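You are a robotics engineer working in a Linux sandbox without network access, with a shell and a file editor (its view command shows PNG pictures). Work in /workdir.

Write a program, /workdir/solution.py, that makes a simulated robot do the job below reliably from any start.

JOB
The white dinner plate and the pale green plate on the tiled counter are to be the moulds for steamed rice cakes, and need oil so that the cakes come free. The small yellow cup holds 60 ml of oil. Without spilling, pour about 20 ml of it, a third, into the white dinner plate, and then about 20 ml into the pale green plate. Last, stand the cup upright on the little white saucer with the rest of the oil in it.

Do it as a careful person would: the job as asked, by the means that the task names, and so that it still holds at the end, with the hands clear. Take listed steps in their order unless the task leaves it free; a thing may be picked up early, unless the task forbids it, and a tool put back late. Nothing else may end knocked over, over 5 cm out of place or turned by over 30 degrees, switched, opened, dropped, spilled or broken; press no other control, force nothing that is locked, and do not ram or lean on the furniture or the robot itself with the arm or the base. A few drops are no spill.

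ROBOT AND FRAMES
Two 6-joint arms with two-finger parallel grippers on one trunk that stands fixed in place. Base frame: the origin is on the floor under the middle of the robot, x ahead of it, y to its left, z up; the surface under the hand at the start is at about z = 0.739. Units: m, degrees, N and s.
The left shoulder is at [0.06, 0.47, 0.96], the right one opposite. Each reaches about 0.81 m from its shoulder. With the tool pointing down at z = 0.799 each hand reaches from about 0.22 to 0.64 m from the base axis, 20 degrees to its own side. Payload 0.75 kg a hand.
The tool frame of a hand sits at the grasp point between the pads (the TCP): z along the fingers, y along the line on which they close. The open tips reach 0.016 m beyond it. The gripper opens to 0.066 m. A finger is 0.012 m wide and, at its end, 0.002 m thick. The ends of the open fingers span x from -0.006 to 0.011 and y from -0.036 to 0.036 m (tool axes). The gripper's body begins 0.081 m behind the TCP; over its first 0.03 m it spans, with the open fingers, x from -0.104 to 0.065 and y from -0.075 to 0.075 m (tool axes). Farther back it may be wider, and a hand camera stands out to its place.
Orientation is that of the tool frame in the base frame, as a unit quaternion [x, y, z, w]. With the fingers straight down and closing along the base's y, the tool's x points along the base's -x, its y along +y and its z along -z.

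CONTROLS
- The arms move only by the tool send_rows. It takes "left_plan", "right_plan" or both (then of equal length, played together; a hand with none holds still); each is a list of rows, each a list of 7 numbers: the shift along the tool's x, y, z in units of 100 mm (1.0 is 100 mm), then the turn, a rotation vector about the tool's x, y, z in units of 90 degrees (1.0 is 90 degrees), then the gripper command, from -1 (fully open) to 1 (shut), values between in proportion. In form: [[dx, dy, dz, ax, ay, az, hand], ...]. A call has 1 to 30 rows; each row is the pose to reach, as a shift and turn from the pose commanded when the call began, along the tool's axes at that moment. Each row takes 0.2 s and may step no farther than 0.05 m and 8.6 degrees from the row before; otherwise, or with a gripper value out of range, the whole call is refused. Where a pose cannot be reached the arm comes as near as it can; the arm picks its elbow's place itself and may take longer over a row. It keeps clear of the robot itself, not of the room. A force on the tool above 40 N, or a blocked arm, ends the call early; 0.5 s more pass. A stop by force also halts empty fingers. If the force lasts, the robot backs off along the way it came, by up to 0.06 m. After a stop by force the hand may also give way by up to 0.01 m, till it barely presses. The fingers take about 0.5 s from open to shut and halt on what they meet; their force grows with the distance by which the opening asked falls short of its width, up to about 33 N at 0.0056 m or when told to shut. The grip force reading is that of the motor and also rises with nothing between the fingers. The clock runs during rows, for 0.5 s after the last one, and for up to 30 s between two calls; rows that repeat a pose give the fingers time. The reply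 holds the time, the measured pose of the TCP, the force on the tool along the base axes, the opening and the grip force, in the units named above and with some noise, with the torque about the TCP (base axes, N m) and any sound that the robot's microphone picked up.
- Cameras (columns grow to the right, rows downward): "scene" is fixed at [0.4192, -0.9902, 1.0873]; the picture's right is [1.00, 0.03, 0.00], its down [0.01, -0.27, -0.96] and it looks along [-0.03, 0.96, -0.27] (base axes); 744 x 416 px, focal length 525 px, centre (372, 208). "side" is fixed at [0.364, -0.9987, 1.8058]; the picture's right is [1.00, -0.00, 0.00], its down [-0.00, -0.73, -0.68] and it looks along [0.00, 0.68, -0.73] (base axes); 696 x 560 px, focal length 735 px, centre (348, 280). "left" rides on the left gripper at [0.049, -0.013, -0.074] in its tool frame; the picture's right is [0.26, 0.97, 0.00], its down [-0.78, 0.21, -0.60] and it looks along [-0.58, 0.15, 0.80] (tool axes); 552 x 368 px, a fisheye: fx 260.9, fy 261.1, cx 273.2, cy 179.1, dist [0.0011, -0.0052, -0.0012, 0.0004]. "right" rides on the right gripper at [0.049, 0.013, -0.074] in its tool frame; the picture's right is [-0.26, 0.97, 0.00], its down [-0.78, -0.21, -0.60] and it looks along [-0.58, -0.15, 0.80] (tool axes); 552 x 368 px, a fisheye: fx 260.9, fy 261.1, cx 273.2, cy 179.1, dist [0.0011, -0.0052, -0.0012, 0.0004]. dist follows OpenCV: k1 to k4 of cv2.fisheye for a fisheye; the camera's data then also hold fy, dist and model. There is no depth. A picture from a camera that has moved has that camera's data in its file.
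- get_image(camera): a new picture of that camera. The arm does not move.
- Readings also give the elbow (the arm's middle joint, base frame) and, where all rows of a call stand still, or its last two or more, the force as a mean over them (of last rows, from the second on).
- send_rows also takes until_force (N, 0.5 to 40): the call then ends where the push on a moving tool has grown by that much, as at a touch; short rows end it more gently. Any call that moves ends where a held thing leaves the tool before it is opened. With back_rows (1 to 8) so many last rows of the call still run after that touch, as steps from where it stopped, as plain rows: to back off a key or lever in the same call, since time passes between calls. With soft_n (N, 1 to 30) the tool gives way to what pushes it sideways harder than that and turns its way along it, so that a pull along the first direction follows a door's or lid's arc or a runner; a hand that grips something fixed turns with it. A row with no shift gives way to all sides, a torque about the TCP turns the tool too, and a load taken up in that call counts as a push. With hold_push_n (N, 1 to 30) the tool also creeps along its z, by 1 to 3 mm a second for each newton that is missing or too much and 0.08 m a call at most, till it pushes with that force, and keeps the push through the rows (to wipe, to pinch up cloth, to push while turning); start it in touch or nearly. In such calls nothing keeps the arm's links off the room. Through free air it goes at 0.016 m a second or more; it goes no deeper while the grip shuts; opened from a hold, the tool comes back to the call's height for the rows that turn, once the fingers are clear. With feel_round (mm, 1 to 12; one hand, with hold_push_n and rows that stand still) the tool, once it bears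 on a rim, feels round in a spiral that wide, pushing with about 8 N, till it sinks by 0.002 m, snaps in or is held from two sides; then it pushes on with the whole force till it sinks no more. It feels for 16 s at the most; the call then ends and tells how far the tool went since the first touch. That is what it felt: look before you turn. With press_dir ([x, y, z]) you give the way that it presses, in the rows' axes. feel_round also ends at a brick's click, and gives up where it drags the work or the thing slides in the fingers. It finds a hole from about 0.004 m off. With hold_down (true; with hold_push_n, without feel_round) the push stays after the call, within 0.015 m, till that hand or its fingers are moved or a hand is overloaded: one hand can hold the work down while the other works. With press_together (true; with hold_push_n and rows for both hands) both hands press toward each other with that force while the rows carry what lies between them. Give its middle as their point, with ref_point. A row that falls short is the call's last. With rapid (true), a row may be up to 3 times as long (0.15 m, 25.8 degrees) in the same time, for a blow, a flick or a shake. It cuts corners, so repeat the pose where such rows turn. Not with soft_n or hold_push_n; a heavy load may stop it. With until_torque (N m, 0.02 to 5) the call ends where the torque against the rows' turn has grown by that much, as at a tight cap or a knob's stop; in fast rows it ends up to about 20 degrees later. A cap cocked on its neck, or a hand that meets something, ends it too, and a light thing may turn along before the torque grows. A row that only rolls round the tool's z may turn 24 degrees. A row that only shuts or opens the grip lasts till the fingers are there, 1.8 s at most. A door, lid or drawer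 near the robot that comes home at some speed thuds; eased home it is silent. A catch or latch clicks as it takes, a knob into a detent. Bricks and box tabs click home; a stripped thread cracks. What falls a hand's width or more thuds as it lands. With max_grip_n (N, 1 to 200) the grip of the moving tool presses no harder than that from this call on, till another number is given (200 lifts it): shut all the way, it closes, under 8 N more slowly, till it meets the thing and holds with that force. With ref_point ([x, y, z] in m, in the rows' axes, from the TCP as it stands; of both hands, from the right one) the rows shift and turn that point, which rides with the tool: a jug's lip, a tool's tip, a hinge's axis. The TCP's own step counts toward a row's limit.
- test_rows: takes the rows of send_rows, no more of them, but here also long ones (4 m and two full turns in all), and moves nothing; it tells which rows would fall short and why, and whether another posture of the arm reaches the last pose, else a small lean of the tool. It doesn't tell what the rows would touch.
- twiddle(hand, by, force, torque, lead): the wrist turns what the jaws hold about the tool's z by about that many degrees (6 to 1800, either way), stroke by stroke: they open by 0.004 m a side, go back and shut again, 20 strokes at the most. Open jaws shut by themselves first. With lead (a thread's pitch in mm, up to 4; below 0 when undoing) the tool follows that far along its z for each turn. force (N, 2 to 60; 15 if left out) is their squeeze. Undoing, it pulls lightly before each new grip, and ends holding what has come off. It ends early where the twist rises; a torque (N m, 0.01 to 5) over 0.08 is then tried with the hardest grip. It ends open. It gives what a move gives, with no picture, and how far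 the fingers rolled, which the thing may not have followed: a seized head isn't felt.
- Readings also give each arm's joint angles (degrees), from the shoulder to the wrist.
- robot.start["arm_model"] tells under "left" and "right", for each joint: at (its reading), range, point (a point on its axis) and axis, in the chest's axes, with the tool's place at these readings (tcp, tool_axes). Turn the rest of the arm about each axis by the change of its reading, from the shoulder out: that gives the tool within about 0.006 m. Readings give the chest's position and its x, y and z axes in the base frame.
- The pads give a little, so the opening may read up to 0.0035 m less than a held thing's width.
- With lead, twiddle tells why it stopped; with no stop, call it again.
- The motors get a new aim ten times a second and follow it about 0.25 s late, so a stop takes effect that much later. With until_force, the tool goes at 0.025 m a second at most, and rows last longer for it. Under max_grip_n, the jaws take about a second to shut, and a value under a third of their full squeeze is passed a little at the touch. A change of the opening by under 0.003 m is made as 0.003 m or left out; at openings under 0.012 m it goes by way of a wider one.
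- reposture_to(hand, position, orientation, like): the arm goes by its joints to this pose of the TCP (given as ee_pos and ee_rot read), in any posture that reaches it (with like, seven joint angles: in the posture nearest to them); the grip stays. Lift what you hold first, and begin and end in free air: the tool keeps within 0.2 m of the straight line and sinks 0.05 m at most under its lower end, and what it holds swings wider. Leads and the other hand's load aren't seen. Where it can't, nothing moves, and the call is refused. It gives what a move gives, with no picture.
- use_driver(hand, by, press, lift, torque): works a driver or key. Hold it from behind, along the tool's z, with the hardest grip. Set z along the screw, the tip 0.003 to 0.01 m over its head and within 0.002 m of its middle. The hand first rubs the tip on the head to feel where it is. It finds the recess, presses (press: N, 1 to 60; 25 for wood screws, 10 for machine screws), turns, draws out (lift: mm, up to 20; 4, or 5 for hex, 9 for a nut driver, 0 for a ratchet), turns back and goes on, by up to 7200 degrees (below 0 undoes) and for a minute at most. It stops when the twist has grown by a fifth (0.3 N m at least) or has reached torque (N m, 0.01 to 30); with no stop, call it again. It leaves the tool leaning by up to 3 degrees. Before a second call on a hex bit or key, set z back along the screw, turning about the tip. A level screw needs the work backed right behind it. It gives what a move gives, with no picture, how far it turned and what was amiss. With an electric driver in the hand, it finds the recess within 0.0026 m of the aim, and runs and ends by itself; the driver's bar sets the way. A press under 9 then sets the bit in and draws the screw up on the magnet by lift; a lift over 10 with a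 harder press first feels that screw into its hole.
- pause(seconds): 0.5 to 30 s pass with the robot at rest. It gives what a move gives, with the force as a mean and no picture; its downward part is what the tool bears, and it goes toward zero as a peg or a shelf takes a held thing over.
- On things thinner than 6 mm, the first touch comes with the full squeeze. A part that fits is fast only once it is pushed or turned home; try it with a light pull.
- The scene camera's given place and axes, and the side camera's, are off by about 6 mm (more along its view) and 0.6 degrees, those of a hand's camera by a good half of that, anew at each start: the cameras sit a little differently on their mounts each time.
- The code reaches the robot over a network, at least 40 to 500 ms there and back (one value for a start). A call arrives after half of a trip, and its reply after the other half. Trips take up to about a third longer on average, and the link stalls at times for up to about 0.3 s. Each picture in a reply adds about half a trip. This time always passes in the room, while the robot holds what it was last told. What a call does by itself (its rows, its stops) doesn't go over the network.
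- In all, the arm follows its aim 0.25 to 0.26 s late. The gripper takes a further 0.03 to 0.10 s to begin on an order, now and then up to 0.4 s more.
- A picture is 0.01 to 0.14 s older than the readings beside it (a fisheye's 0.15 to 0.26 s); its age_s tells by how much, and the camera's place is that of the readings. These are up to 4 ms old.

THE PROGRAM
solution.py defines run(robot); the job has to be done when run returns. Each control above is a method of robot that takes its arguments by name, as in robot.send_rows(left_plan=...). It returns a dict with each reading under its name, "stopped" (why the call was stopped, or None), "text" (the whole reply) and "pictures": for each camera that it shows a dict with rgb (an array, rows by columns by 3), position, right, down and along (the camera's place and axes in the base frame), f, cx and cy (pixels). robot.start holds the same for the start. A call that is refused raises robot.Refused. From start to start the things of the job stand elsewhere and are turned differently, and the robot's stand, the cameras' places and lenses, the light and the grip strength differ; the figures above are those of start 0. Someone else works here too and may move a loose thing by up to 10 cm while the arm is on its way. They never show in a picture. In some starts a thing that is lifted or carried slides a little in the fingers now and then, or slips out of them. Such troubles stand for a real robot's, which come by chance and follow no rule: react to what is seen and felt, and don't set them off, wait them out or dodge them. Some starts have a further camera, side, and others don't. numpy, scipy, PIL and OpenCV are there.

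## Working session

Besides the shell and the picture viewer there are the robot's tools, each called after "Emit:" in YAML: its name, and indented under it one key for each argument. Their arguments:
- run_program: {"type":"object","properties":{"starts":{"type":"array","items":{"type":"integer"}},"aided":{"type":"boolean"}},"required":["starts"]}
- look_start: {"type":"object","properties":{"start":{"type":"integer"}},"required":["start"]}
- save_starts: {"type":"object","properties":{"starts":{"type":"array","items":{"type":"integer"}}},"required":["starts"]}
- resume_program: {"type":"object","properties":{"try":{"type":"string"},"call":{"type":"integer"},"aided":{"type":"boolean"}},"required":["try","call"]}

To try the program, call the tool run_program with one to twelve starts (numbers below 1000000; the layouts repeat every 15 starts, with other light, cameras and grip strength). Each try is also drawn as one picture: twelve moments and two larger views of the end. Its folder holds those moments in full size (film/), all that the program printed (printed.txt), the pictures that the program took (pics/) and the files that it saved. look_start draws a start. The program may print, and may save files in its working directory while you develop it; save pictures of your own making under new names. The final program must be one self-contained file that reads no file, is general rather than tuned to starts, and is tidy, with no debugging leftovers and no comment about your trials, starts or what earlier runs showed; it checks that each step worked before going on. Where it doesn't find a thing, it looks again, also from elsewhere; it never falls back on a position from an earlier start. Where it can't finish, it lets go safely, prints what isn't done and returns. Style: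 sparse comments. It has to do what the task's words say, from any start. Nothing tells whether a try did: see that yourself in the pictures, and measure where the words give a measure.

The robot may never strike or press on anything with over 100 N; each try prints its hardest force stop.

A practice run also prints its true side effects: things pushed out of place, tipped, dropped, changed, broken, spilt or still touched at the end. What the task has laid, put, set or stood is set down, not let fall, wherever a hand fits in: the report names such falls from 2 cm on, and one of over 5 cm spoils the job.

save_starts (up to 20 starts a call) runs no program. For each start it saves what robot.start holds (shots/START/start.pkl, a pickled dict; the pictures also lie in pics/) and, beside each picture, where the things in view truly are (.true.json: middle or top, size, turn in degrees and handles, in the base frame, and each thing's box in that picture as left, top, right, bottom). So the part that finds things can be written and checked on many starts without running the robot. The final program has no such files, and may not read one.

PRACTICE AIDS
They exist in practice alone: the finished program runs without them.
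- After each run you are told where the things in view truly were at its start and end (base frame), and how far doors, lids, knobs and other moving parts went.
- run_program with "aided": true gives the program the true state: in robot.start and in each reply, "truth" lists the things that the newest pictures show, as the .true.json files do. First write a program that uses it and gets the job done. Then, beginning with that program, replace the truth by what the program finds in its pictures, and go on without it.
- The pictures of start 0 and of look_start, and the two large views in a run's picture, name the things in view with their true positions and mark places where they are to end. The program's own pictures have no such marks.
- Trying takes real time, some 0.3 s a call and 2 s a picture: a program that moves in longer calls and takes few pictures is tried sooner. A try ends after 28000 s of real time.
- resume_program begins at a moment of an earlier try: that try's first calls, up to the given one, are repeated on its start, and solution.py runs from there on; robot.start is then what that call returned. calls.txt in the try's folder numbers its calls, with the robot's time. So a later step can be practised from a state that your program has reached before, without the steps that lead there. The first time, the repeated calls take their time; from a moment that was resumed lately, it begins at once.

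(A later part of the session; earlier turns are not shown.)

```bash
cd /workdir; wc -l src/*.py devlog.py; cat src/a_head.py src/b_view.py src/c_dish.py
```

```text
   72 src/a_head.py
  121 src/b_view.py
   82 src/c_dish.py
  161 src/d_cup.py
   43 src/e_kin.py
  201 src/f_arm.py
  109 src/g_chart.py
   24 src/h_oil.py
  435 src/i_job.py
   83 devlog.py
 1331 total
"""Pour a third of the oil into each of two plates and stand the cup on the saucer."""
import cv2
import numpy as np
from scipy import ndimage
from scipy.signal import fftconvolve
from scipy.spatial.transform import Rotation

DEG = np.pi / 180
UP = np.array([0.0, 0.0, 1.0])
COUNTER = 0.739

# Rim radius and rim height of the dishes.
DISHES = {"dinner plate": (0.096, 0.0205), "green plate": (0.080, 0.0225), "saucer": (0.045, 0.0215)}
PLATES = ("dinner plate", "green plate")

# The cup's frame sits in the middle of its rim, z up. Profiles are (radius, z).
CUP_HEIGHT = 0.055
RIM = np.array([[25.5, -1.5], [23.4, 0.0], [21.4, -1.25]]) / 1000
TAPER = 0.03
FLOOR = 0.050
BEAD = 0.0017
HANDLE = np.array([[30, -11], [36, -11], [42, -11], [48, -12], [53, -15], [57, -20], [58.5, -26],
                   [57, -32], [53, -37], [48, -40], [42, -41], [36, -41], [30, -41]]) / 1000

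GRASP_DEPTH = 0.018
CARRY = 0.042
HOUSING = np.array([-0.104, 0.0, -0.081])
SAUCER_FLOOR = 0.005


def heading(angle):
    angle = np.asarray(angle, float)
    return np.stack([np.cos(angle), np.sin(angle), np.zeros_like(angle)], -1)


def bearing(vector):
    return np.arctan2(vector[1], vector[0])


def wrap(angle):
    return (angle + np.pi) % (2 * np.pi) - np.pi


def unit(vectors):
    return vectors / np.maximum(np.linalg.norm(vectors, axis=-1, keepdims=True), 1e-12)


def turn(rotvec):
    return cv2.Rodrigues(np.asarray(rotvec, float))[0]


def rotvec_of(matrix):
    return Rotation.from_matrix(matrix).as_rotvec()


def swing(start, end):
    """The least rotation that takes one unit vector to another."""
    axis = np.cross(start, end)
    return turn(unit(axis) * np.arctan2(np.linalg.norm(axis), start @ end))


def angle_between(a, b):
    return np.arctan2(np.linalg.norm(np.cross(a, b)), a @ b)


def twist(start, end, axis):
    return np.arctan2(np.sum(np.cross(start, end) * axis, -1), np.sum(start * end, -1))


def flat(vector):
    return np.array([vector[0], vector[1], 0.0])


class View:
    """A white-balanced picture with its camera."""

    def __init__(self, picture, gain=None):
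        self.position = np.array(picture["position"], float)
        u, _, vt = np.linalg.svd(np.column_stack([picture["right"], picture["down"], picture["along"]]))
        self.axes = u @ vt
        self.focal = np.array([picture["f"], picture.get("fy", picture["f"])], float)
        self.middle = np.array([picture["cx"], picture["cy"]], float)
        self.dist = np.array(picture["dist"]) if picture.get("model") == "fisheye" else None
        raw = np.asarray(picture["rgb"], np.float32)[..., :3]
        self.gain = self.white_gain(raw) if gain is None else gain
        self.rgb = cv2.GaussianBlur(raw * self.gain, (0, 0), 0.6)
        red, green, blue = np.moveaxis(self.rgb, -1, 0)
        self.grey = (red + green + blue) / 3
        self.white = float(np.percentile(self.grey, 88))
        self.gold = (np.minimum(red, green) - blue) / self.white
        strength = (np.minimum(red, green) - blue - 0.5 * np.abs(red - 1.08 * green)) / (self.grey + 0.15 * self.white)
        self.yellow = np.clip((strength - 0.12) / 0.25, 0, 1)

    def white_gain(self, raw):
        x, y = np.meshgrid(np.arange(0.35, 0.75, 0.01), np.arange(-0.45, 0.45, 0.01))
        uv = self.project(np.dstack([x, y, np.full_like(x, COUNTER)]))
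        colours = self.sample(raw, uv)[self.inside(uv, raw.shape)]
        if len(colours) < 50:
            colours = raw.reshape(-1, 3)
        level = colours.mean(1)
        bright = colours[level >= 0.7 * np.percentile(level, 90)] + 1
        return 1 / np.median(bright / bright.mean(1, keepdims=True), 0).astype(np.float32)

    def bend(self, angle):
        square, k = angle * angle, self.dist
        return 1 + square * (k[0] + square * (k[1] + square * (k[2] + square * k[3])))

    def project(self, points):
        local = (points - self.position) @ self.axes
        if self.dist is None:
            return local[..., :2] / np.maximum(local[..., 2:], 1e-3) * self.focal + self.middle
        radius = np.maximum(np.hypot(local[..., 0], local[..., 1]), 1e-12)
        angle = np.arctan2(radius, local[..., 2])
        return local[..., :2] * (angle * self.bend(angle) / radius)[..., None] * self.focal + self.middle

    def inside(self, uv, shape=None):
        rows, columns = (shape or self.grey.shape)[:2]
        ok = (uv[..., 0] > 2) & (uv[..., 0] < columns - 3) & (uv[..., 1] > 2) & (uv[..., 1] < rows - 3)
        if self.dist is not None:
            ok &= np.linalg.norm(uv - self.middle, axis=-1) < 0.48 * columns
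        return ok

    @staticmethod
    def sample(image, uv):
        grid = np.clip(uv, -1e4, 1e4).astype(np.float32)
        if grid.ndim == 2:
            return cv2.remap(image, grid[None], None, cv2.INTER_LINEAR)[0]
        return cv2.remap(image, grid, None, cv2.INTER_LINEAR)

    def plan(self, centre, half, step, height):
        """Points of a level grid, and their pixels."""
        x, y = np.meshgrid(np.arange(-half[0], half[0], step) + centre[0],
                           np.arange(-half[1], half[1], step) + centre[1], indexing="ij")
        points = np.dstack([x, y, np.full_like(x, height)])
        return points, self.project(points)

    def rescaled(self, point, factor):
        """Where a thing is that looks so many times its size when taken to be at this point."""
        return self.position + (point - self.position) / factor


def posed(pose, change):
    """A (middle, axis) pose after a shift and a tilt."""
    frame = swing(UP, pose[1])
    return pose[0] + change[:3], unit(frame @ np.array([change[3], change[4], 1.0]))


def fit_outline(view, pose, outline, edge_strength, windows, spread, least, change=np.zeros(5)):
    """Slide a round thing's outline onto the picture's edges.

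    outline(pose) gives points and their outward directions; spread is how far the pose may be off.
    Returns the change of pose and, for each point, whether it is seen, its edge's distance and its strength.
    """
    for window in windows:
        points, outward = outline(posed(pose, change))
        uv = view.project(points)
        ray = unit(points - view.position)
        along = unit(view.project(points + 1e-4 * np.cross(ray, outward)) - uv)
        normal = np.column_stack([along[:, 1], -along[:, 0]])
        normal *= np.sign(np.sum(normal * (view.project(points + 1e-4 * outward) - uv), 1))[:, None]
        offsets = np.arange(-window - 1.5, window + 1.51, 0.25)
        strength, seen = edge_strength(uv[:, None] + normal[:, None] * offsets[None, :, None], along)
        peak = (strength >= np.roll(strength, 1, 1)) & (strength >= np.roll(strength, -1, 1))
        strength = strength * peak * (np.abs(offsets) <= window)
        best = np.argmax(strength * np.exp(-0.5 * (offsets / (window + 0.5)) ** 2), 1)
        height = strength[np.arange(len(best)), best] * seen
        weight = 2 * np.clip(height / least - 0.5, 0, 1)
        edge = uv + normal * offsets[best][:, None]

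        def misfit(trial):
            return np.sum((view.project(outline(posed(pose, trial))[0]) - edge) * normal, 1)

        error = -offsets[best]
        slope = np.column_stack([(misfit(change + nudge) - error) / 1e-5 for nudge in np.eye(5) * 1e-5])
        step = np.zeros(5)
        for _ in range(6):
            trust = weight / (1 + ((error + slope @ step) / max(0.5, 0.3 * window)) ** 2)
            step = -np.linalg.solve(slope.T @ (slope * trust[:, None]) + np.diag(spread ** -2.0),
                                    slope.T @ (trust * error) + change / spread ** 2)
        change = change + step
    return change, seen, np.where(weight > 0.8, np.abs(misfit(change)), np.inf), height


def ring(pose, count):
    """Outward unit vectors round a pose's axis."""
    return heading(np.arange(count) * 2 * np.pi / count) @ swing(UP, pose[1]).T


def peaks(score, count, gap):
    top = (score == ndimage.maximum_filter(score, size=(len(score), gap, gap), mode="nearest")) & (score > 0)
    spots = np.argwhere(top)
    return [tuple(s) for s in spots[np.argsort(-score[top])[:count]]]


def dish_layers(view):
    """Brightness and tints as the rim edges show in them, and where neither hand nor cup is in the way."""
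    if not hasattr(view, "layers"):
        red, green, blue = np.moveaxis(np.log(view.rgb + 0.1 * view.white), -1, 0)
        view.layers = np.dstack([(red + green + blue) / 3, 1.5 * (green - red), 1.0 * (green - blue)])
        blocked = cv2.GaussianBlur(view.yellow, (0, 0), 1.0) > 0.6
        if view.dist is not None:
            dark = cv2.morphologyEx(np.uint8(view.grey < 0.3 * view.white), cv2.MORPH_OPEN, np.ones((5, 5)))
            labels = ndimage.label(dark)[0]
            blocked |= np.isin(labels, labels[-1][labels[-1] > 0])
        view.clear = 1 - cv2.dilate(np.float32(blocked), np.ones((7, 7)))
    return view.layers, view.clear


def dish_candidates(view, name, centre, half, count):
    radius, height = DISHES[name]
    step = 0.002 if radius < 0.06 else 0.003
    layers, clear = dish_layers(view)
    points, uv = view.plan(centre, np.asarray(half) + 1.15 * radius, step, COUNTER + height)
    plan = cv2.GaussianBlur(view.sample(layers, uv), (0, 0), 0.7)
    seen = cv2.erode(np.float32((view.sample(clear, uv) > 0.5) & view.inside(uv)), np.ones((3, 3)))
    gradient = cv2.Sobel(plan, -1, 0, 1) / 8 + 1j * cv2.Sobel(plan, -1, 1, 0) / 8
    double = np.sum(gradient ** 2, -1)
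    power = np.sqrt(np.abs(double))
    power = power / (power + 0.012) * seen
    double = np.exp(1j * np.angle(double))
    factors = np.arange(0.88, 1.13, step / radius)
    span = np.arange(-int(1.2 * radius / step), int(1.2 * radius / step) + 1) * step
    offset = span[:, None] + 1j * span[None, :]
    phase = np.exp(-2j * np.angle(offset))
    scores = []
    for factor in factors:
        band = np.exp(-0.5 * ((np.abs(offset) - factor * radius) / (0.7 * step)) ** 2)
        band /= band.sum()
        vote = sum(fftconvolve(power * double ** n, band * phase ** n, "same").real for n in (1, 2, 3)) / 3
        scores.append(vote / (0.25 + 0.75 * np.maximum(fftconvolve(seen, band, "same"), 0.25)))
    near = np.all(np.abs(points[..., :2] - centre[:2]) <= half, -1)
    return [view.rescaled(points[i, j], factors[k])
            for k, i, j in peaks(np.array(scores) * near, count, int(0.4 * radius / step) | 1)]


def fit_dish(view, name, middle):
    """Fit a dish's rim; gives its pose, how much of the rim is seen and fits, and its colour."""
    radius = DISHES[name][0]
    layers, clear = dish_layers(view)

    def outline(pose):
        outward = ring(pose, 120)
        return pose[0] + radius * outward, outward

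    def edge_strength(uv, along):
        profile = sum(view.sample(layers, uv + along[:, None] * s) for s in (-1.5, 0, 1.5)) / 3
        rise = ndimage.gaussian_filter1d(profile, 2, axis=1, order=1, mode="nearest") * 4
        seen = np.mean((view.sample(clear, uv) > 0.5) & view.inside(uv), 1) > 0.8
        return np.linalg.norm(rise, axis=-1) ** 0.5, seen

    wide = np.clip(0.005 * view.focal[0] / np.linalg.norm(middle - view.position), 3, 8)
    spread = np.array([0.01, 0.01, 0.01, 1.0 * DEG, 1.0 * DEG])
    change, seen, error, _ = fit_outline(view, (middle, UP), outline, edge_strength,
                                         (wide, wide, 0.6 * wide, 2, 2, 1.5), spread, 0.08)
    pose = posed((middle, UP), change)
    inner = np.concatenate([pose[0] + f * radius * ring(pose, 40) for f in (0.2, 0.45, 0.65, 0.85)])
    uv = view.project(inner)
    colours = view.sample(view.rgb, uv)[(view.sample(clear, uv) > 0.5) & view.inside(uv)] + 1
    if len(colours) < 10:
        return None
    grey = colours.mean(1)
    return {"middle": pose[0], "axis": pose[1], "seen": seen.mean(),
            "fits": np.sum(seen & (error < 0.8)) / max(seen.sum(), 1),
            "green": np.median((colours[:, 1] - colours[:, 0]) / grey),
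            "warm": np.median((colours[:, 1] - colours[:, 2]) / grey),
            "bright": np.percentile(grey, 20) / view.white}



def is_dish(dish, name, expected):
    """Whether a fit is that dish; less is asked of it where the dish was last seen."""
    tint = (0.03, 0.13) if name == "green plate" else (-0.06, 0.025)
    least_seen, least_fits = (0.25, 0.68) if expected else (0.42, 0.8)
    return (tint[0] < dish["green"] < tint[1] and dish["bright"] > (0.5 if expected else 0.62)
            and dish["seen"] > least_seen and dish["fits"] > least_fits)
```

```bash
cd /workdir; cat src/d_cup.py src/e_kin.py src/f_arm.py
```

```text
def cup_candidates(view, centre, half, count):
    """Places where a yellow ring with a darker inside shows, at about the height of centre."""
    step = 0.0015
    points, uv = view.plan(centre, np.asarray(half) + 0.035, step, centre[2])
    inside = view.inside(uv)
    gold = np.clip(view.sample(view.gold * view.yellow, uv), 0, 0.5) * inside
    dark = np.clip(1 - 2 * view.sample(view.grey, uv) / view.white, 0, 1) * inside
    span = np.arange(-24, 25) * step
    radius = np.hypot(span[:, None], span[None, :])
    factors = np.arange(0.84, 1.2, 0.05)
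    scores = []
    for factor in factors:
        rim = np.float32(np.abs(radius / factor - 0.0235) < 0.0018)
        mouth = np.float32(np.abs(radius / factor - 0.016) < 0.0035)
        scores.append(cv2.filter2D(gold, -1, rim / rim.sum() - 0.5 * mouth / mouth.sum())
                      * cv2.filter2D(dark, -1, mouth / mouth.sum()) - 0.01)
    near = np.all(np.abs(points[..., :2] - centre[:2]) <= half, -1)
    return [view.rescaled(points[i, j], factors[k]) for k, i, j in peaks(np.array(scores) * near, count, 15)]


def rim_outline(view, pose, count):
    """The outer and the inner edge of the rim as this camera sees them."""
    outward = ring(pose, count)
    middle, axis = pose
    across = unit(np.cross(np.cross(axis, outward), middle + RIM[1, 0] * outward - view.position))
    across *= np.sign(np.sum(across * outward, 1))[:, None]
    reach = np.column_stack([np.sum(across * outward, 1), across @ axis]) @ RIM.T
    corners = RIM[np.concatenate([reach.argmax(1), reach.argmin(1)])]
    return (middle + corners[:, :1] * np.tile(outward, (2, 1)) + corners[:, 1:] * axis,
            np.concatenate([across, -across]))


def cup_layers(view):
    """Brightness and yellowness, both free of the exposure."""
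    if not hasattr(view, "glaze"):
        red, green, blue = np.moveaxis(np.log(view.rgb + 0.1 * view.white), -1, 0)
        view.glaze = np.dstack([(red + green + blue) / 3, 1.5 * ((red + green) / 2 - blue)])
    return view.glaze


def strong_edges(view, pose, count):
    """Which points of the rim's outline stand against something that is not yellow."""
    facing = ring(pose, count) @ unit(view.position - pose[0])
    return np.concatenate([facing < 0.1, facing > 0.1])


def fit_cup(view, pose):
    """Fit the cup's rim from a near guess; gives its middle, its axis and how well they fit."""
    count = 72
    strong = strong_edges(view, pose, count)
    inner = np.arange(2 * count) >= count
    layers = cup_layers(view)
    pixels = 0.001 * view.focal[0] / np.linalg.norm(pose[0] - view.position)
    spread = np.array([0.01, 0.01, 0.01, 2 * DEG, 2 * DEG])

    def fit(change, used, windows):
        def edge_strength(uv, along):
            profile = sum(view.sample(layers, uv + along[:, None] * s) for s in (-1, 0, 1)) / 3
            light, yellow = np.moveaxis(-ndimage.gaussian_filter1d(profile, 2, 1, order=1, mode="nearest") * 4, -1, 0)
            light = np.where(inner[:, None], np.maximum(light, 0), light)
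            yellow = np.maximum(yellow, 0) * np.where(strong, 1, 0.3)[:, None]
            return np.hypot(light, yellow) ** 0.7, np.all(view.inside(uv), 1) & used

        return fit_outline(view, pose, lambda p: rim_outline(view, p, count), edge_strength, windows, spread, 0.06, change)

    rough = fit(np.zeros(5), strong, (2 + 2 * pixels, 2 + pixels, 2))[0]
    ray = np.append(pose[0] + rough[:3] - view.position, (0, 0))
    best = None
    for farther in (-0.06, -0.03, 0, 0.03) if pixels > 1.3 else (0,):
        start = (rough + farther * ray) * (1, 1, 1, farther == 0, farther == 0)
        change, seen, error, height = fit(start, True, (1.5 + 0.5 * pixels, 2, 1.5, 1.25))
        score = np.sum(np.sqrt(height) * np.exp(-(error / (0.5 + 0.1 * pixels)) ** 2))
        if best is None or score > best["score"]:
            middle, axis = posed(pose, change)
            seen &= strong
            best = {"middle": middle, "axis": axis, "score": score, "seen": seen.sum() / strong.sum(),
                    "fits": np.sum(seen & (error < 0.6 + 0.15 * pixels)) / max(seen.sum(), 1)}
    return best


def is_cup(cup):
    return cup is not None and cup["seen"] > 0.6 and cup["fits"] > 0.6


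def track_cup(view, pose, reach):
    """Find the cup within reach of a guess."""
    distance = np.linalg.norm(pose[0] - view.position)
    step = max(reach / 8, 0.0012)
    blur = max(0.55 * step * view.focal[0] / distance, 1.0)
    layers = cv2.GaussianBlur(cup_layers(view), (0, 0), blur)
    strong = strong_edges(view, pose, 48)
    points, outward = (part[strong] for part in rim_outline(view, pose, 48))
    span = np.arange(-reach, reach + 1e-6, step)
    shifts = np.stack(np.meshgrid(span[::2], span, span, indexing="ij"), -1)
    shifts = shifts[..., ::-1] @ swing(UP, unit(pose[0] - view.position)).T
    moved = points + shifts.reshape(-1, 1, 3)
    gap = outward * blur * distance / view.focal[0]
    inner, outer = view.project(moved - gap), view.project(moved + gap)
    fall = view.sample(layers, inner)[..., 1] - view.sample(layers, outer)[..., 1]
    votes = np.tanh(fall / 0.4) * view.inside(outer)
    half = np.arange(96)[strong] < 48
    score = np.sqrt(np.maximum(votes[:, half].sum(1), 0) * (np.maximum(votes[:, ~half].sum(1), 0) + 1))
    found = [fit_cup(view, (pose[0] + shifts[spot], pose[1])) for spot in peaks(score.reshape(shifts.shape[:3]), 2, 5)]
    return max(found, key=lambda cup: cup["score"], default=None)


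def oil_level(view, cup):
    """Fit a plane to the oil's edge on the far wall; gives its depth under the rim on the axis and its normal."""
    middle, axis = cup["middle"], cup["axis"]
    eye = view.position - middle
    far = -unit(eye - (eye @ axis) * axis)
    side = np.cross(axis, far)
    angles = np.arange(-100, 100.1, 2) * DEG
    outward = np.cos(angles)[:, None] * far + np.sin(angles)[:, None] * side
    step = 0.0002
    depths = np.arange(0.0015, 0.046, step)
    radii = RIM[2, 0] - TAPER * depths
    wall = middle + outward[:, None] * radii[:, None] - depths[:, None] * axis
    ray = view.position - wall
    passing = wall + ray * ((depths - 0.0008) / (ray @ axis))[..., None] - middle
    visible = np.linalg.norm(np.cross(passing, axis), axis=-1) < RIM[2, 0] - np.minimum(0.001, 0.1 * depths)
    visible &= -np.sum(unit(ray) * outward[:, None], -1) > 0.2
    yellow = view.sample(cup_layers(view)[..., 1], view.project(wall))
    fall = np.maximum(-ndimage.gaussian_filter(yellow, (1, 2.5), order=(0, 1), mode="nearest"), 0) * visible
    above = np.cumsum(yellow, 1) / np.arange(1, len(depths) + 1)
    fall *= np.clip(2 * above / np.maximum(above[:, 2:3], 0.1) - 0.8, 0, 1)

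    basis = np.column_stack([np.ones_like(angles), np.cos(angles), np.sin(angles)])
    slants = np.stack(np.meshgrid(*[np.arange(-0.006, 0.0061, 0.0005)] * 2), -1).reshape(-1, 2)
    rows = np.arange(len(depths))[:, None, None] + np.int32(np.round(slants @ basis[:, 1:].T / step))
    votes = np.sum(np.pad(np.sqrt(fall), ((0, 0), (50, 50)))[np.arange(len(angles)), rows + 50], -1)
    row, slant = np.unravel_index(votes.argmax(), votes.shape)
    plane = np.array([depths[row], *slants[slant]])
    lean = np.array([0.0, far[2], side[2]]) * RIM[2, 0]
    prior = np.diag([0.0, 1.0, 1.0]) * 0.15
    for window in (0.001, 0.0007, 0.0005):
        near = fall ** 2 * np.exp(-0.5 * ((depths - (basis @ plane)[:, None]) / window) ** 2)
        edge = near @ depths / np.maximum(near.sum(1), 1e-12)
        weight = np.clip(np.sqrt(near.max(1)) / 0.05, 0, 1) ** 2
        weight /= 1 + ((edge - basis @ plane) / 0.0005) ** 2
        if weight.sum() < 12:
            return None
        plane = np.linalg.solve(basis.T @ (basis * weight[:, None]) + prior, basis.T @ (weight * edge) + prior @ lean)
    radius = RIM[2, 0] - TAPER * plane[0]
    return {"depth": plane[0], "up": unit(axis + (plane[1] * far + plane[2] * side) / radius), "support": weight.sum(),
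            "line": middle + outward * radius - (basis @ plane)[:, None] * axis}


def handle_votes(view, cup):
    """For each 3 degrees of bearing, how well a handle on that side agrees with the picture."""
    pose = cup["middle"], cup["axis"]
    outward = ring(pose, 120)
    body = np.concatenate([pose[0] + 0.0265 * outward - depth * pose[1] for depth in (0, CUP_HEIGHT)])
    free = np.ones(view.grey.shape, np.float32)
    cv2.fillConvexPoly(free, cv2.convexHull(np.int32(np.clip(view.project(body), -2000, 2000))), 0)
    free *= (view.grey > 0.3 * view.white) | (view.yellow > 0.5)
    uv = view.project(pose[0] + outward[:, None] * HANDLE[:, :1] + HANDLE[:, 1:] * pose[1])
    votes = np.sum((view.sample(view.yellow, uv) - 0.4) * view.sample(free, uv) * view.inside(uv), 1)
    return ndimage.gaussian_filter1d(votes, 1.5, mode="wrap"), outward


class Linkage:
    """An arm's geometry. Joints: waist, shoulder, elbow, forearm roll, wrist bend, wrist roll."""

    def __init__(self, model, chest):
        point = np.array(model["point"], float)
        self.shoulder = point[1] + chest
        self.upper = np.linalg.norm(point[3] - point[1])
        self.fore = np.linalg.norm(point[5] - point[3])
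        self.hand = np.linalg.norm(model["tcp"] - point[5])

    def joints(self, position, axes):
        """Joint angles for one tool pose or many; a pose too far away gives a straight elbow."""
        z = axes[..., 2]
        wrist = position - self.hand * z - self.shoulder
        reach = np.linalg.norm(wrist, axis=-1)
        waist = np.arctan2(wrist[..., 1], wrist[..., 0])
        elbow = np.arccos(np.clip((reach ** 2 - self.upper ** 2 - self.fore ** 2) / (2 * self.upper * self.fore), -1, 1))
        shoulder = (np.arcsin(wrist[..., 2] / reach)
                    + np.arctan2(self.fore * np.sin(elbow), self.upper + self.fore * np.cos(elbow)))
        slope = (shoulder - elbow)[..., None]
        forearm = heading(waist) * np.cos(slope) + UP * np.sin(slope)
        level = heading(waist + np.pi / 2)
        hinge = unit(np.cross(forearm, z))
        return np.stack([waist, shoulder, elbow, twist(level, hinge, forearm),
                         np.arccos(np.clip(np.sum(forearm * z, -1), -1, 1)), twist(hinge, axes[..., 1], z)], -1)

    def chain(self, q):
        """The tool's position and axes, and each joint's place and axis."""
        out, level = heading(q[0]), heading(q[0] + np.pi / 2)
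        elbow = self.shoulder + self.upper * (out * np.cos(q[1]) + UP * np.sin(q[1]))
        forearm = out * np.cos(q[1] - q[2]) + UP * np.sin(q[1] - q[2])
        wrist = elbow + self.fore * forearm
        hinge = turn(forearm * q[3]) @ level
        z = turn(hinge * q[4]) @ forearm
        y = turn(z * q[5]) @ hinge
        return (wrist + self.hand * z, np.column_stack([np.cross(y, z), y, z]),
                np.array([self.shoulder, self.shoulder, elbow, wrist, wrist, wrist]),
                np.array([UP, -level, level, forearm, hinge, z]))

    def pose(self, q):
        return self.chain(q)[:2]



LIMITS = np.array([[-170, 170], [12, 160], [22, 155], [-165, 165], [14, 120], [-165, 165]]) * DEG
EASE = np.array([10, 10, 25, 30, 16, 30]) * DEG
ROW_TIME = 0.2
FINGERTIP = np.array([0.0087, 0.0336, 0.016])


class Unfinished(Exception):
    """The job cannot be carried on."""


class Upset(Exception):
    """A step went wrong and has to be begun again."""


def hold_at(lean):
    """The cup's pose in the tool frame for a grasp that leans toward the camera's side."""
    axis = np.array([-np.sin(lean), 0.0, -np.cos(lean)])
    return GRASP_DEPTH * axis, axis


def stance(hold, place, facing, tilt=0.0):
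    """Tool poses with the held cup's rim at place, the tool's x along facing, and the cup tipped away from it."""
    middle, axis = hold
    side = unit(np.cross(axis, [1.0, 0.0, 0.0]))
    tilt = np.asarray(tilt)[..., None]
    top, level = np.broadcast_arrays(UP * np.cos(tilt) - heading(facing) * np.sin(tilt), heading(facing + np.pi / 2))
    axes = np.stack([np.cross(level, top), level, top], -1) @ np.array([np.cross(side, axis), side, axis])
    return place - axes @ middle, axes


def backed_off(pose, height):
    """A pose drawn back along the fingers till it is so much higher."""
    position, axes = pose
    return position + axes[:, 2] * height / min(axes[2, 2], -0.7), axes


def ramp(seconds, ease):
    """Shares of a way for each row, with a gentle start and end."""
    total = seconds + ease if seconds > ease else 2 * np.sqrt(seconds * ease)
    count = max(int(np.ceil(total / ROW_TIME)), 2)
    time = (np.arange(count) + 0.5) * ROW_TIME
    speed = np.minimum(np.minimum(time, time[::-1]), ease)
    return np.cumsum(speed) / speed.sum()


class Arm:
    """One arm with its camera. Its poses are corrected by errors: six joint offsets, the camera's shift and turn."""

    def __init__(self, robot, side, errors):
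        self.robot, self.side, self.errors = robot, side, errors
        self.linkage = Linkage(robot.start["arm_model"][side], np.array(robot.start["chest position"]))
        self.read(robot.start)
        self.command = self.q.copy()
        self.grip = -1.0
        self.hold = self.offset = None
        self.parked = False
        # How far each joint trails its command when it moves backward and forward.
        self.lag = np.array([[-0.15, -0.45, -0.25, -0.3, -0.4, -0.2], [0.15, 1.35, 0.4, 0.3, 0.0, 0.2]]) * DEG
        view = View(robot.start["pictures"][side])
        position, axes = self.linkage.pose(self.q)
        self.gain = view.gain
        self.mount = axes.T @ (view.position - position), axes.T @ view.axes

    def read(self, reply):
        axes = Rotation.from_quat(reply[self.side + "_ee_rot"]).as_matrix()
        self.q = self.linkage.joints(np.array(reply[self.side + "_ee_pos"]), axes)
        self.width = reply[self.side + "_grip_width"]

    def pose(self):
        return self.linkage.pose(self.q + self.errors[:6])

    def facing(self):
        return bearing(self.pose()[1][:, 1]) + np.pi / 2

    def joints(self, position, axes):
        return self.linkage.joints(position, axes) - self.errors[:6]

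    def look(self, picture=None):
        view = View(picture or self.robot.get_image(camera=self.side)["pictures"][self.side], self.gain)
        axes = view.axes @ self.mount[1].T
        view.arm, view.q = self, self.linkage.joints(view.position - axes @ self.mount[0], axes)
        self.aim(view)
        return view

    def aim(self, view):
        """Set a view's camera by the errors as now known."""
        view.tool = position, axes = self.linkage.pose(view.q + self.errors[:6])
        view.position = position + axes @ (self.mount[0] + self.errors[6:9])
        view.axes = axes @ turn(self.errors[9:12]) @ self.mount[1]

    def strain(self, position, axes):
        """A cost that grows near the joints' limits and is infinite beyond them."""
        q = self.joints(position, axes)
        room = np.minimum(q - LIMITS[:, 0], LIMITS[:, 1] - q) / EASE
        return np.where(room.min(-1) > 0, np.sum(np.clip(1 - room, 0, 1) ** 2, -1), np.inf)

    def effort(self, hold, place, facing):
        """The strain of standing the cup at a place and lifting it there."""
        return np.maximum(*(self.strain(*stance(hold, place + rise * UP, facing)) for rise in (0, CARRY)))

    def inward(self, place):
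        return bearing(place - self.linkage.shoulder) + np.pi

    def within_reach(self, position, axes):
        wrist = position - self.linkage.hand * axes[:, 2] - self.linkage.shoulder
        most = np.sqrt((self.linkage.upper + self.linkage.fore - 0.004) ** 2 - wrist[2] ** 2)
        return position - unit(flat(wrist)) * max(np.linalg.norm(wrist[:2]) - most, 0), axes

    def send(self, path, **options):
        """Play joint commands as rows."""
        position, axes = self.linkage.pose(self.command)
        rows = []
        for q in path:
            goal = self.linkage.pose(q)
            rows.append([*(axes.T @ (goal[0] - position) * 10), *(rotvec_of(axes.T @ goal[1]) * 2 / np.pi), self.grip])
        reply = self.robot.send_rows(**{self.side + "_plan": np.array(rows).tolist()}, **options)
        self.read(reply)
        self.command = path[-1]
        trouble = reply["stopped"] or next((key for key in reply if "out of reach" in key), None)
        if trouble:
            self.command = self.q.copy()
        self.check_hold()
        if trouble:
            raise Upset(f"the {self.side} arm was stopped ({trouble})")

    def check_hold(self):
        if self.hold is not None and self.width < 0.043:
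            self.hold = None
            raise Upset("the cup slipped out of the fingers")

    def wait(self, seconds):
        self.read(self.robot.pause(seconds=seconds))
        self.check_hold()

    def relax(self):
        """Stop pressing on what the hand has met."""
        self.send(np.linspace(self.command, self.q + self.lag.mean(0), 3)[1:])

    def follow(self, poses, learn=True):
        """Go through poses, leading each joint by its lag."""
        path = np.array([self.joints(*self.within_reach(*pose)) for pose in poses])
        lead, last, commands = self.command - self.q, self.q, [self.command]
        sense = np.zeros(6)
        for q in path:
            moving = np.abs(q - last) > 0.3 * DEG / len(path)
            sense = np.where(moving, np.sign(q - last), sense)
            wanted = np.where(sense > 0, self.lag[1], np.where(sense < 0, self.lag[0], lead))
            lead, last = lead + np.clip(wanted - lead, -1.0 * DEG, 1.0 * DEG), q
            commands += self.steps(commands[-1], q + lead)
        for first in range(1, len(commands), 30):
            self.send(commands[first:first + 30])
        for way, sign in enumerate((-1, 1)):
            change = np.clip(self.command - self.q - self.lag[way], -0.5 * DEG, 0.5 * DEG)
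            self.lag[way] += 0.8 * change * (sense == sign) * learn

    def steps(self, start, end):
        """Joint commands from start to end, none of them too far for one row."""
        (here, axes), (there, goal) = self.linkage.pose(start), self.linkage.pose(end)
        size = max(np.linalg.norm(there - here) / 0.048, np.linalg.norm(rotvec_of(axes.T @ goal)) / (8.4 * DEG),
                   np.abs(end - start).max() / (14 * DEG))
        return list(np.linspace(start, end, int(size) + 2)[1:])

    def route(self, start, end, pivot):
        """A way between two poses on which the pivot goes straight and the wrist does not wind up."""
        points = [position + axes @ pivot for position, axes in (start, end)]
        facings = [self.inward(position) + wrap(bearing(axes[:, 1]) + np.pi / 2 - self.inward(position))
                   for position, axes in (start, end)]
        first, last = (turn(-facing * UP) @ pose[1] for facing, pose in zip(facings, (start, end)))
        tip = rotvec_of(first.T @ last)

        def pose(share):
            axes = turn(np.interp(share, (0, 1), facings) * UP) @ first @ turn(share * tip)
            return points[0] + share * (points[1] - points[0]) - axes @ pivot, axes

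        return pose, np.hypot(facings[1] - facings[0], np.linalg.norm(tip))

    def move(self, goal, speed=None, spin=38 * DEG, learn=True):
        self.parked = False
        loaded = self.hold is not None
        speed = speed or (0.11 if loaded else 0.2)
        ease = 0.8 if loaded else 0.5
        start = self.pose()
        pose, angle = self.route(start, goal, self.hold[0] if loaded else np.zeros(3))
        seconds = max(np.linalg.norm(goal[0] - start[0]) / speed, angle / spin)
        legs = int(seconds / (28 * ROW_TIME - ease)) + 1
        for leg in range(legs):
            self.follow([pose((leg + share) / legs) for share in ramp(seconds / legs, ease)], learn)

    def settle(self, goal, tolerance, speed=None):
        """Move, and make up for what the joints' friction has left."""
        self.move(goal, speed)
        for _ in range(3):
            if np.linalg.norm(self.pose()[0] - self.within_reach(*goal)[0]) < tolerance:
                break
            self.move(goal, 0.05)

    def set_grip(self, grip, **options):
        self.grip = grip
        self.send([self.command] * 3, **options)
```

```bash
cd /workdir; cat src/g_chart.py src/h_oil.py
```

```text
ARM_SPREAD = np.array([1.2 * DEG, 1.2 * DEG, 1.5 * DEG, 2.5 * DEG, 2.5 * DEG, 2.5 * DEG, 0.0025, 0.002, 0.003,
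                       0.35 * DEG, 0.35 * DEG, 0.35 * DEG])
ARM_DRIFT = np.array([0.05, 0.08, 0.08, 0.15, 0.15, 0.15, 0, 0, 0, 0, 0, 0]) * DEG
THINGS = [*DISHES, "cup"]


class Chart:
    """A Kalman filter over the errors of both arms and the places of the things."""

    def __init__(self):
        self.state = np.zeros(24 + 2 * len(THINGS))
        self.cover = np.diag(np.concatenate([ARM_SPREAD, ARM_SPREAD, np.ones(2 * len(THINGS))]) ** 2)
        self.slots = {"left": np.arange(12), "right": np.arange(12, 24)}
        self.slots.update({name: 24 + 2 * number + np.arange(2) for number, name in enumerate(THINGS)})
        self.heights = {name: COUNTER + height for name, (_, height) in DISHES.items()}
        self.heights["cup"] = COUNTER + CUP_HEIGHT
        self.known = set()

    def errors(self, side):
        return self.state[self.slots[side][0]:][:12]

    def place(self, name):
        return np.append(self.state[self.slots[name]], self.heights[name])

    def put(self, name, place):
        slot = self.slots[name]
        self.state[slot] = place[:2]
        self.cover[slot] = self.cover[:, slot] = 0
        self.cover[slot, slot] = 0.1 ** 2
        self.known.add(name)

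    def drift(self, side):
        self.cover[self.slots[side], self.slots[side]] += ARM_DRIFT ** 2

    def slope(self, view, point):
        """How a point seen in this view moves with the state."""
        _, axes, places, hinges = view.arm.linkage.chain(view.q + view.arm.errors[:6])
        slope = np.zeros((3, len(self.state)))
        slope[:, self.slots[view.arm.side]] = np.vstack(
            [np.cross(hinges, point - places), axes.T, np.cross(axes.T, point - view.position)]).T
        return slope

    def update(self, view, slope, error, noise, gate=3.5):
        spread = np.linalg.inv(slope @ self.cover @ slope.T + noise)
        if error @ spread @ error > gate ** 2:
            return False
        gain = self.cover @ slope.T @ spread
        self.state -= gain @ error
        self.cover -= gain @ slope @ self.cover
        view.arm.aim(view)
        return True

    def enter_point(self, view, name, point, doubt):
        """Take in a thing seen at point, its distance unsure by that share. Gives the point as then corrected."""
        local = (point - view.position) @ view.axes
        ray = point - view.position
        noise = np.eye(3) * (0.002 ** 2 + 0.006 ** 2 * (ray @ ray)) + doubt ** 2 * np.outer(ray, ray)
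        slope = self.slope(view, point)
        slope[[0, 1], self.slots[name]] = -1
        if abs(point[2] - self.heights[name]) > 0.005 + 3 * np.sqrt((slope @ self.cover @ slope.T + noise)[2, 2]):
            return None
        if name not in self.known or not self.update(view, slope, point - self.place(name), noise):
            self.put(name, point)
            self.update(view, slope, point - self.place(name), noise)
        return view.position + view.axes @ local

    def enter_up(self, view, up, doubt):
        slope = self.slope(view, view.position + up) - self.slope(view, view.position)
        return self.update(view, slope[:2], up[:2], np.eye(2) * doubt ** 2)

    def enter_fingertips(self, view):
        """Correct the camera's mount by the open fingertips; tells whether both were seen."""
        tips = [view.tool[0] + view.tool[1] @ (FINGERTIP * (1, sign, 1)) for sign in (-1, 1)]
        seen = [find_fingertip(view, tip, view.tool[1] @ (1, -sign, 1)) for tip, sign in zip(tips, (-1, 1))]
        if any(point is None for point in seen):
            return False
        across = [swing(UP, unit(tip - view.position)).T[:2] for tip in tips]
        slope = np.vstack([rows @ self.slope(view, tip) for rows, tip in zip(across, tips)])
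        slope[:, self.slots[view.arm.side][:6]] = 0
        error = np.concatenate([rows @ (point - tip) for rows, point, tip in zip(across, seen, tips)])
        return self.update(view, slope, error, np.eye(4) * 0.0005 ** 2)


def find_fingertip(view, tip, way):
    """The dark corner near tip that points that way."""
    ray = unit(tip - view.position)
    way = unit(way - (way @ ray) * ray)
    span = np.arange(-0.009, 0.009, 0.0002)
    points = tip + span[:, None, None] * way + span[None, :, None] * np.cross(ray, way)
    labels = ndimage.label(view.sample(view.grey, view.project(points)) < 0.42 * view.white)[0]
    rows, columns = np.nonzero(labels == np.argmax(np.bincount(labels[0], minlength=2)[1:]) + 1)
    if len(rows) < 100 or rows.max() > len(span) - 6:
        return None
    end, wedge = rows >= rows.max() - 2, rows == rows.max() - 8
    if np.ptp(columns[end]) > 11 or not 10 < wedge.sum() < 26:
        return None
    return points[rows[end], columns[end]].mean(0)


def counter_front(view):
    """The least x at which this view shows a patch of bare counter."""
    points, uv = view.plan((0.36, 0), (0.16, 0.25), 0.004, COUNTER)
    colours = view.sample(view.rgb, uv)
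    grey = colours.mean(-1)
    bare = (grey > 0.5 * view.white) & (np.ptp(colours, axis=-1) < 0.12 * grey) & view.inside(uv)
    patches = ndimage.uniform_filter(np.float32(bare), (7, 21), mode="constant") > 0.97
    return points[patches, 0].min(initial=np.inf) - 0.012


def oil_under(depth, tilt=0.0):
    """Millilitres in the cup under a surface that crosses its axis this far below the rim."""
    depths = (np.arange(200) + 0.5) * FLOOR / 200
    radii = RIM[2, 0] - TAPER * depths
    cut = np.clip((depth - depths) / max(np.tan(tilt), 0.02) / radii, -1, 1)
    return 1e6 * FLOOR * np.mean(radii ** 2 * (np.arccos(cut) - cut * np.sqrt(1 - cut ** 2)))


def tilt_leaving(millilitres):
    """The tilt at which the cup keeps so much."""
    tilts = np.arange(5, 80) * DEG
    kept = np.array([oil_under(RIM[1, 0] * np.tan(tilt) - BEAD / np.cos(tilt), tilt) for tilt in tilts])
    return np.interp(-millilitres, -kept, tilts)


def pouring(hold, plate, facing, tilt):
    """Tool poses with the cup's lip and foot over the plate's middle, as low as the cup and the hand allow."""
    height = CUP_HEIGHT * np.cos(tilt) + np.interp(tilt, (0, 30 * DEG), (0.02, 0.008))
    lip = plate - 0.012 * heading(facing) + height * UP
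    position, axes = stance(hold, lip + RIM[0, 0] * (heading(facing) * np.cos(tilt) + UP * np.sin(tilt)), facing, tilt)
    lowest = (position + axes @ HOUSING)[..., 2:]
    return position + np.maximum(plate[2] + 0.012 - lowest, 0) * UP, axes
```

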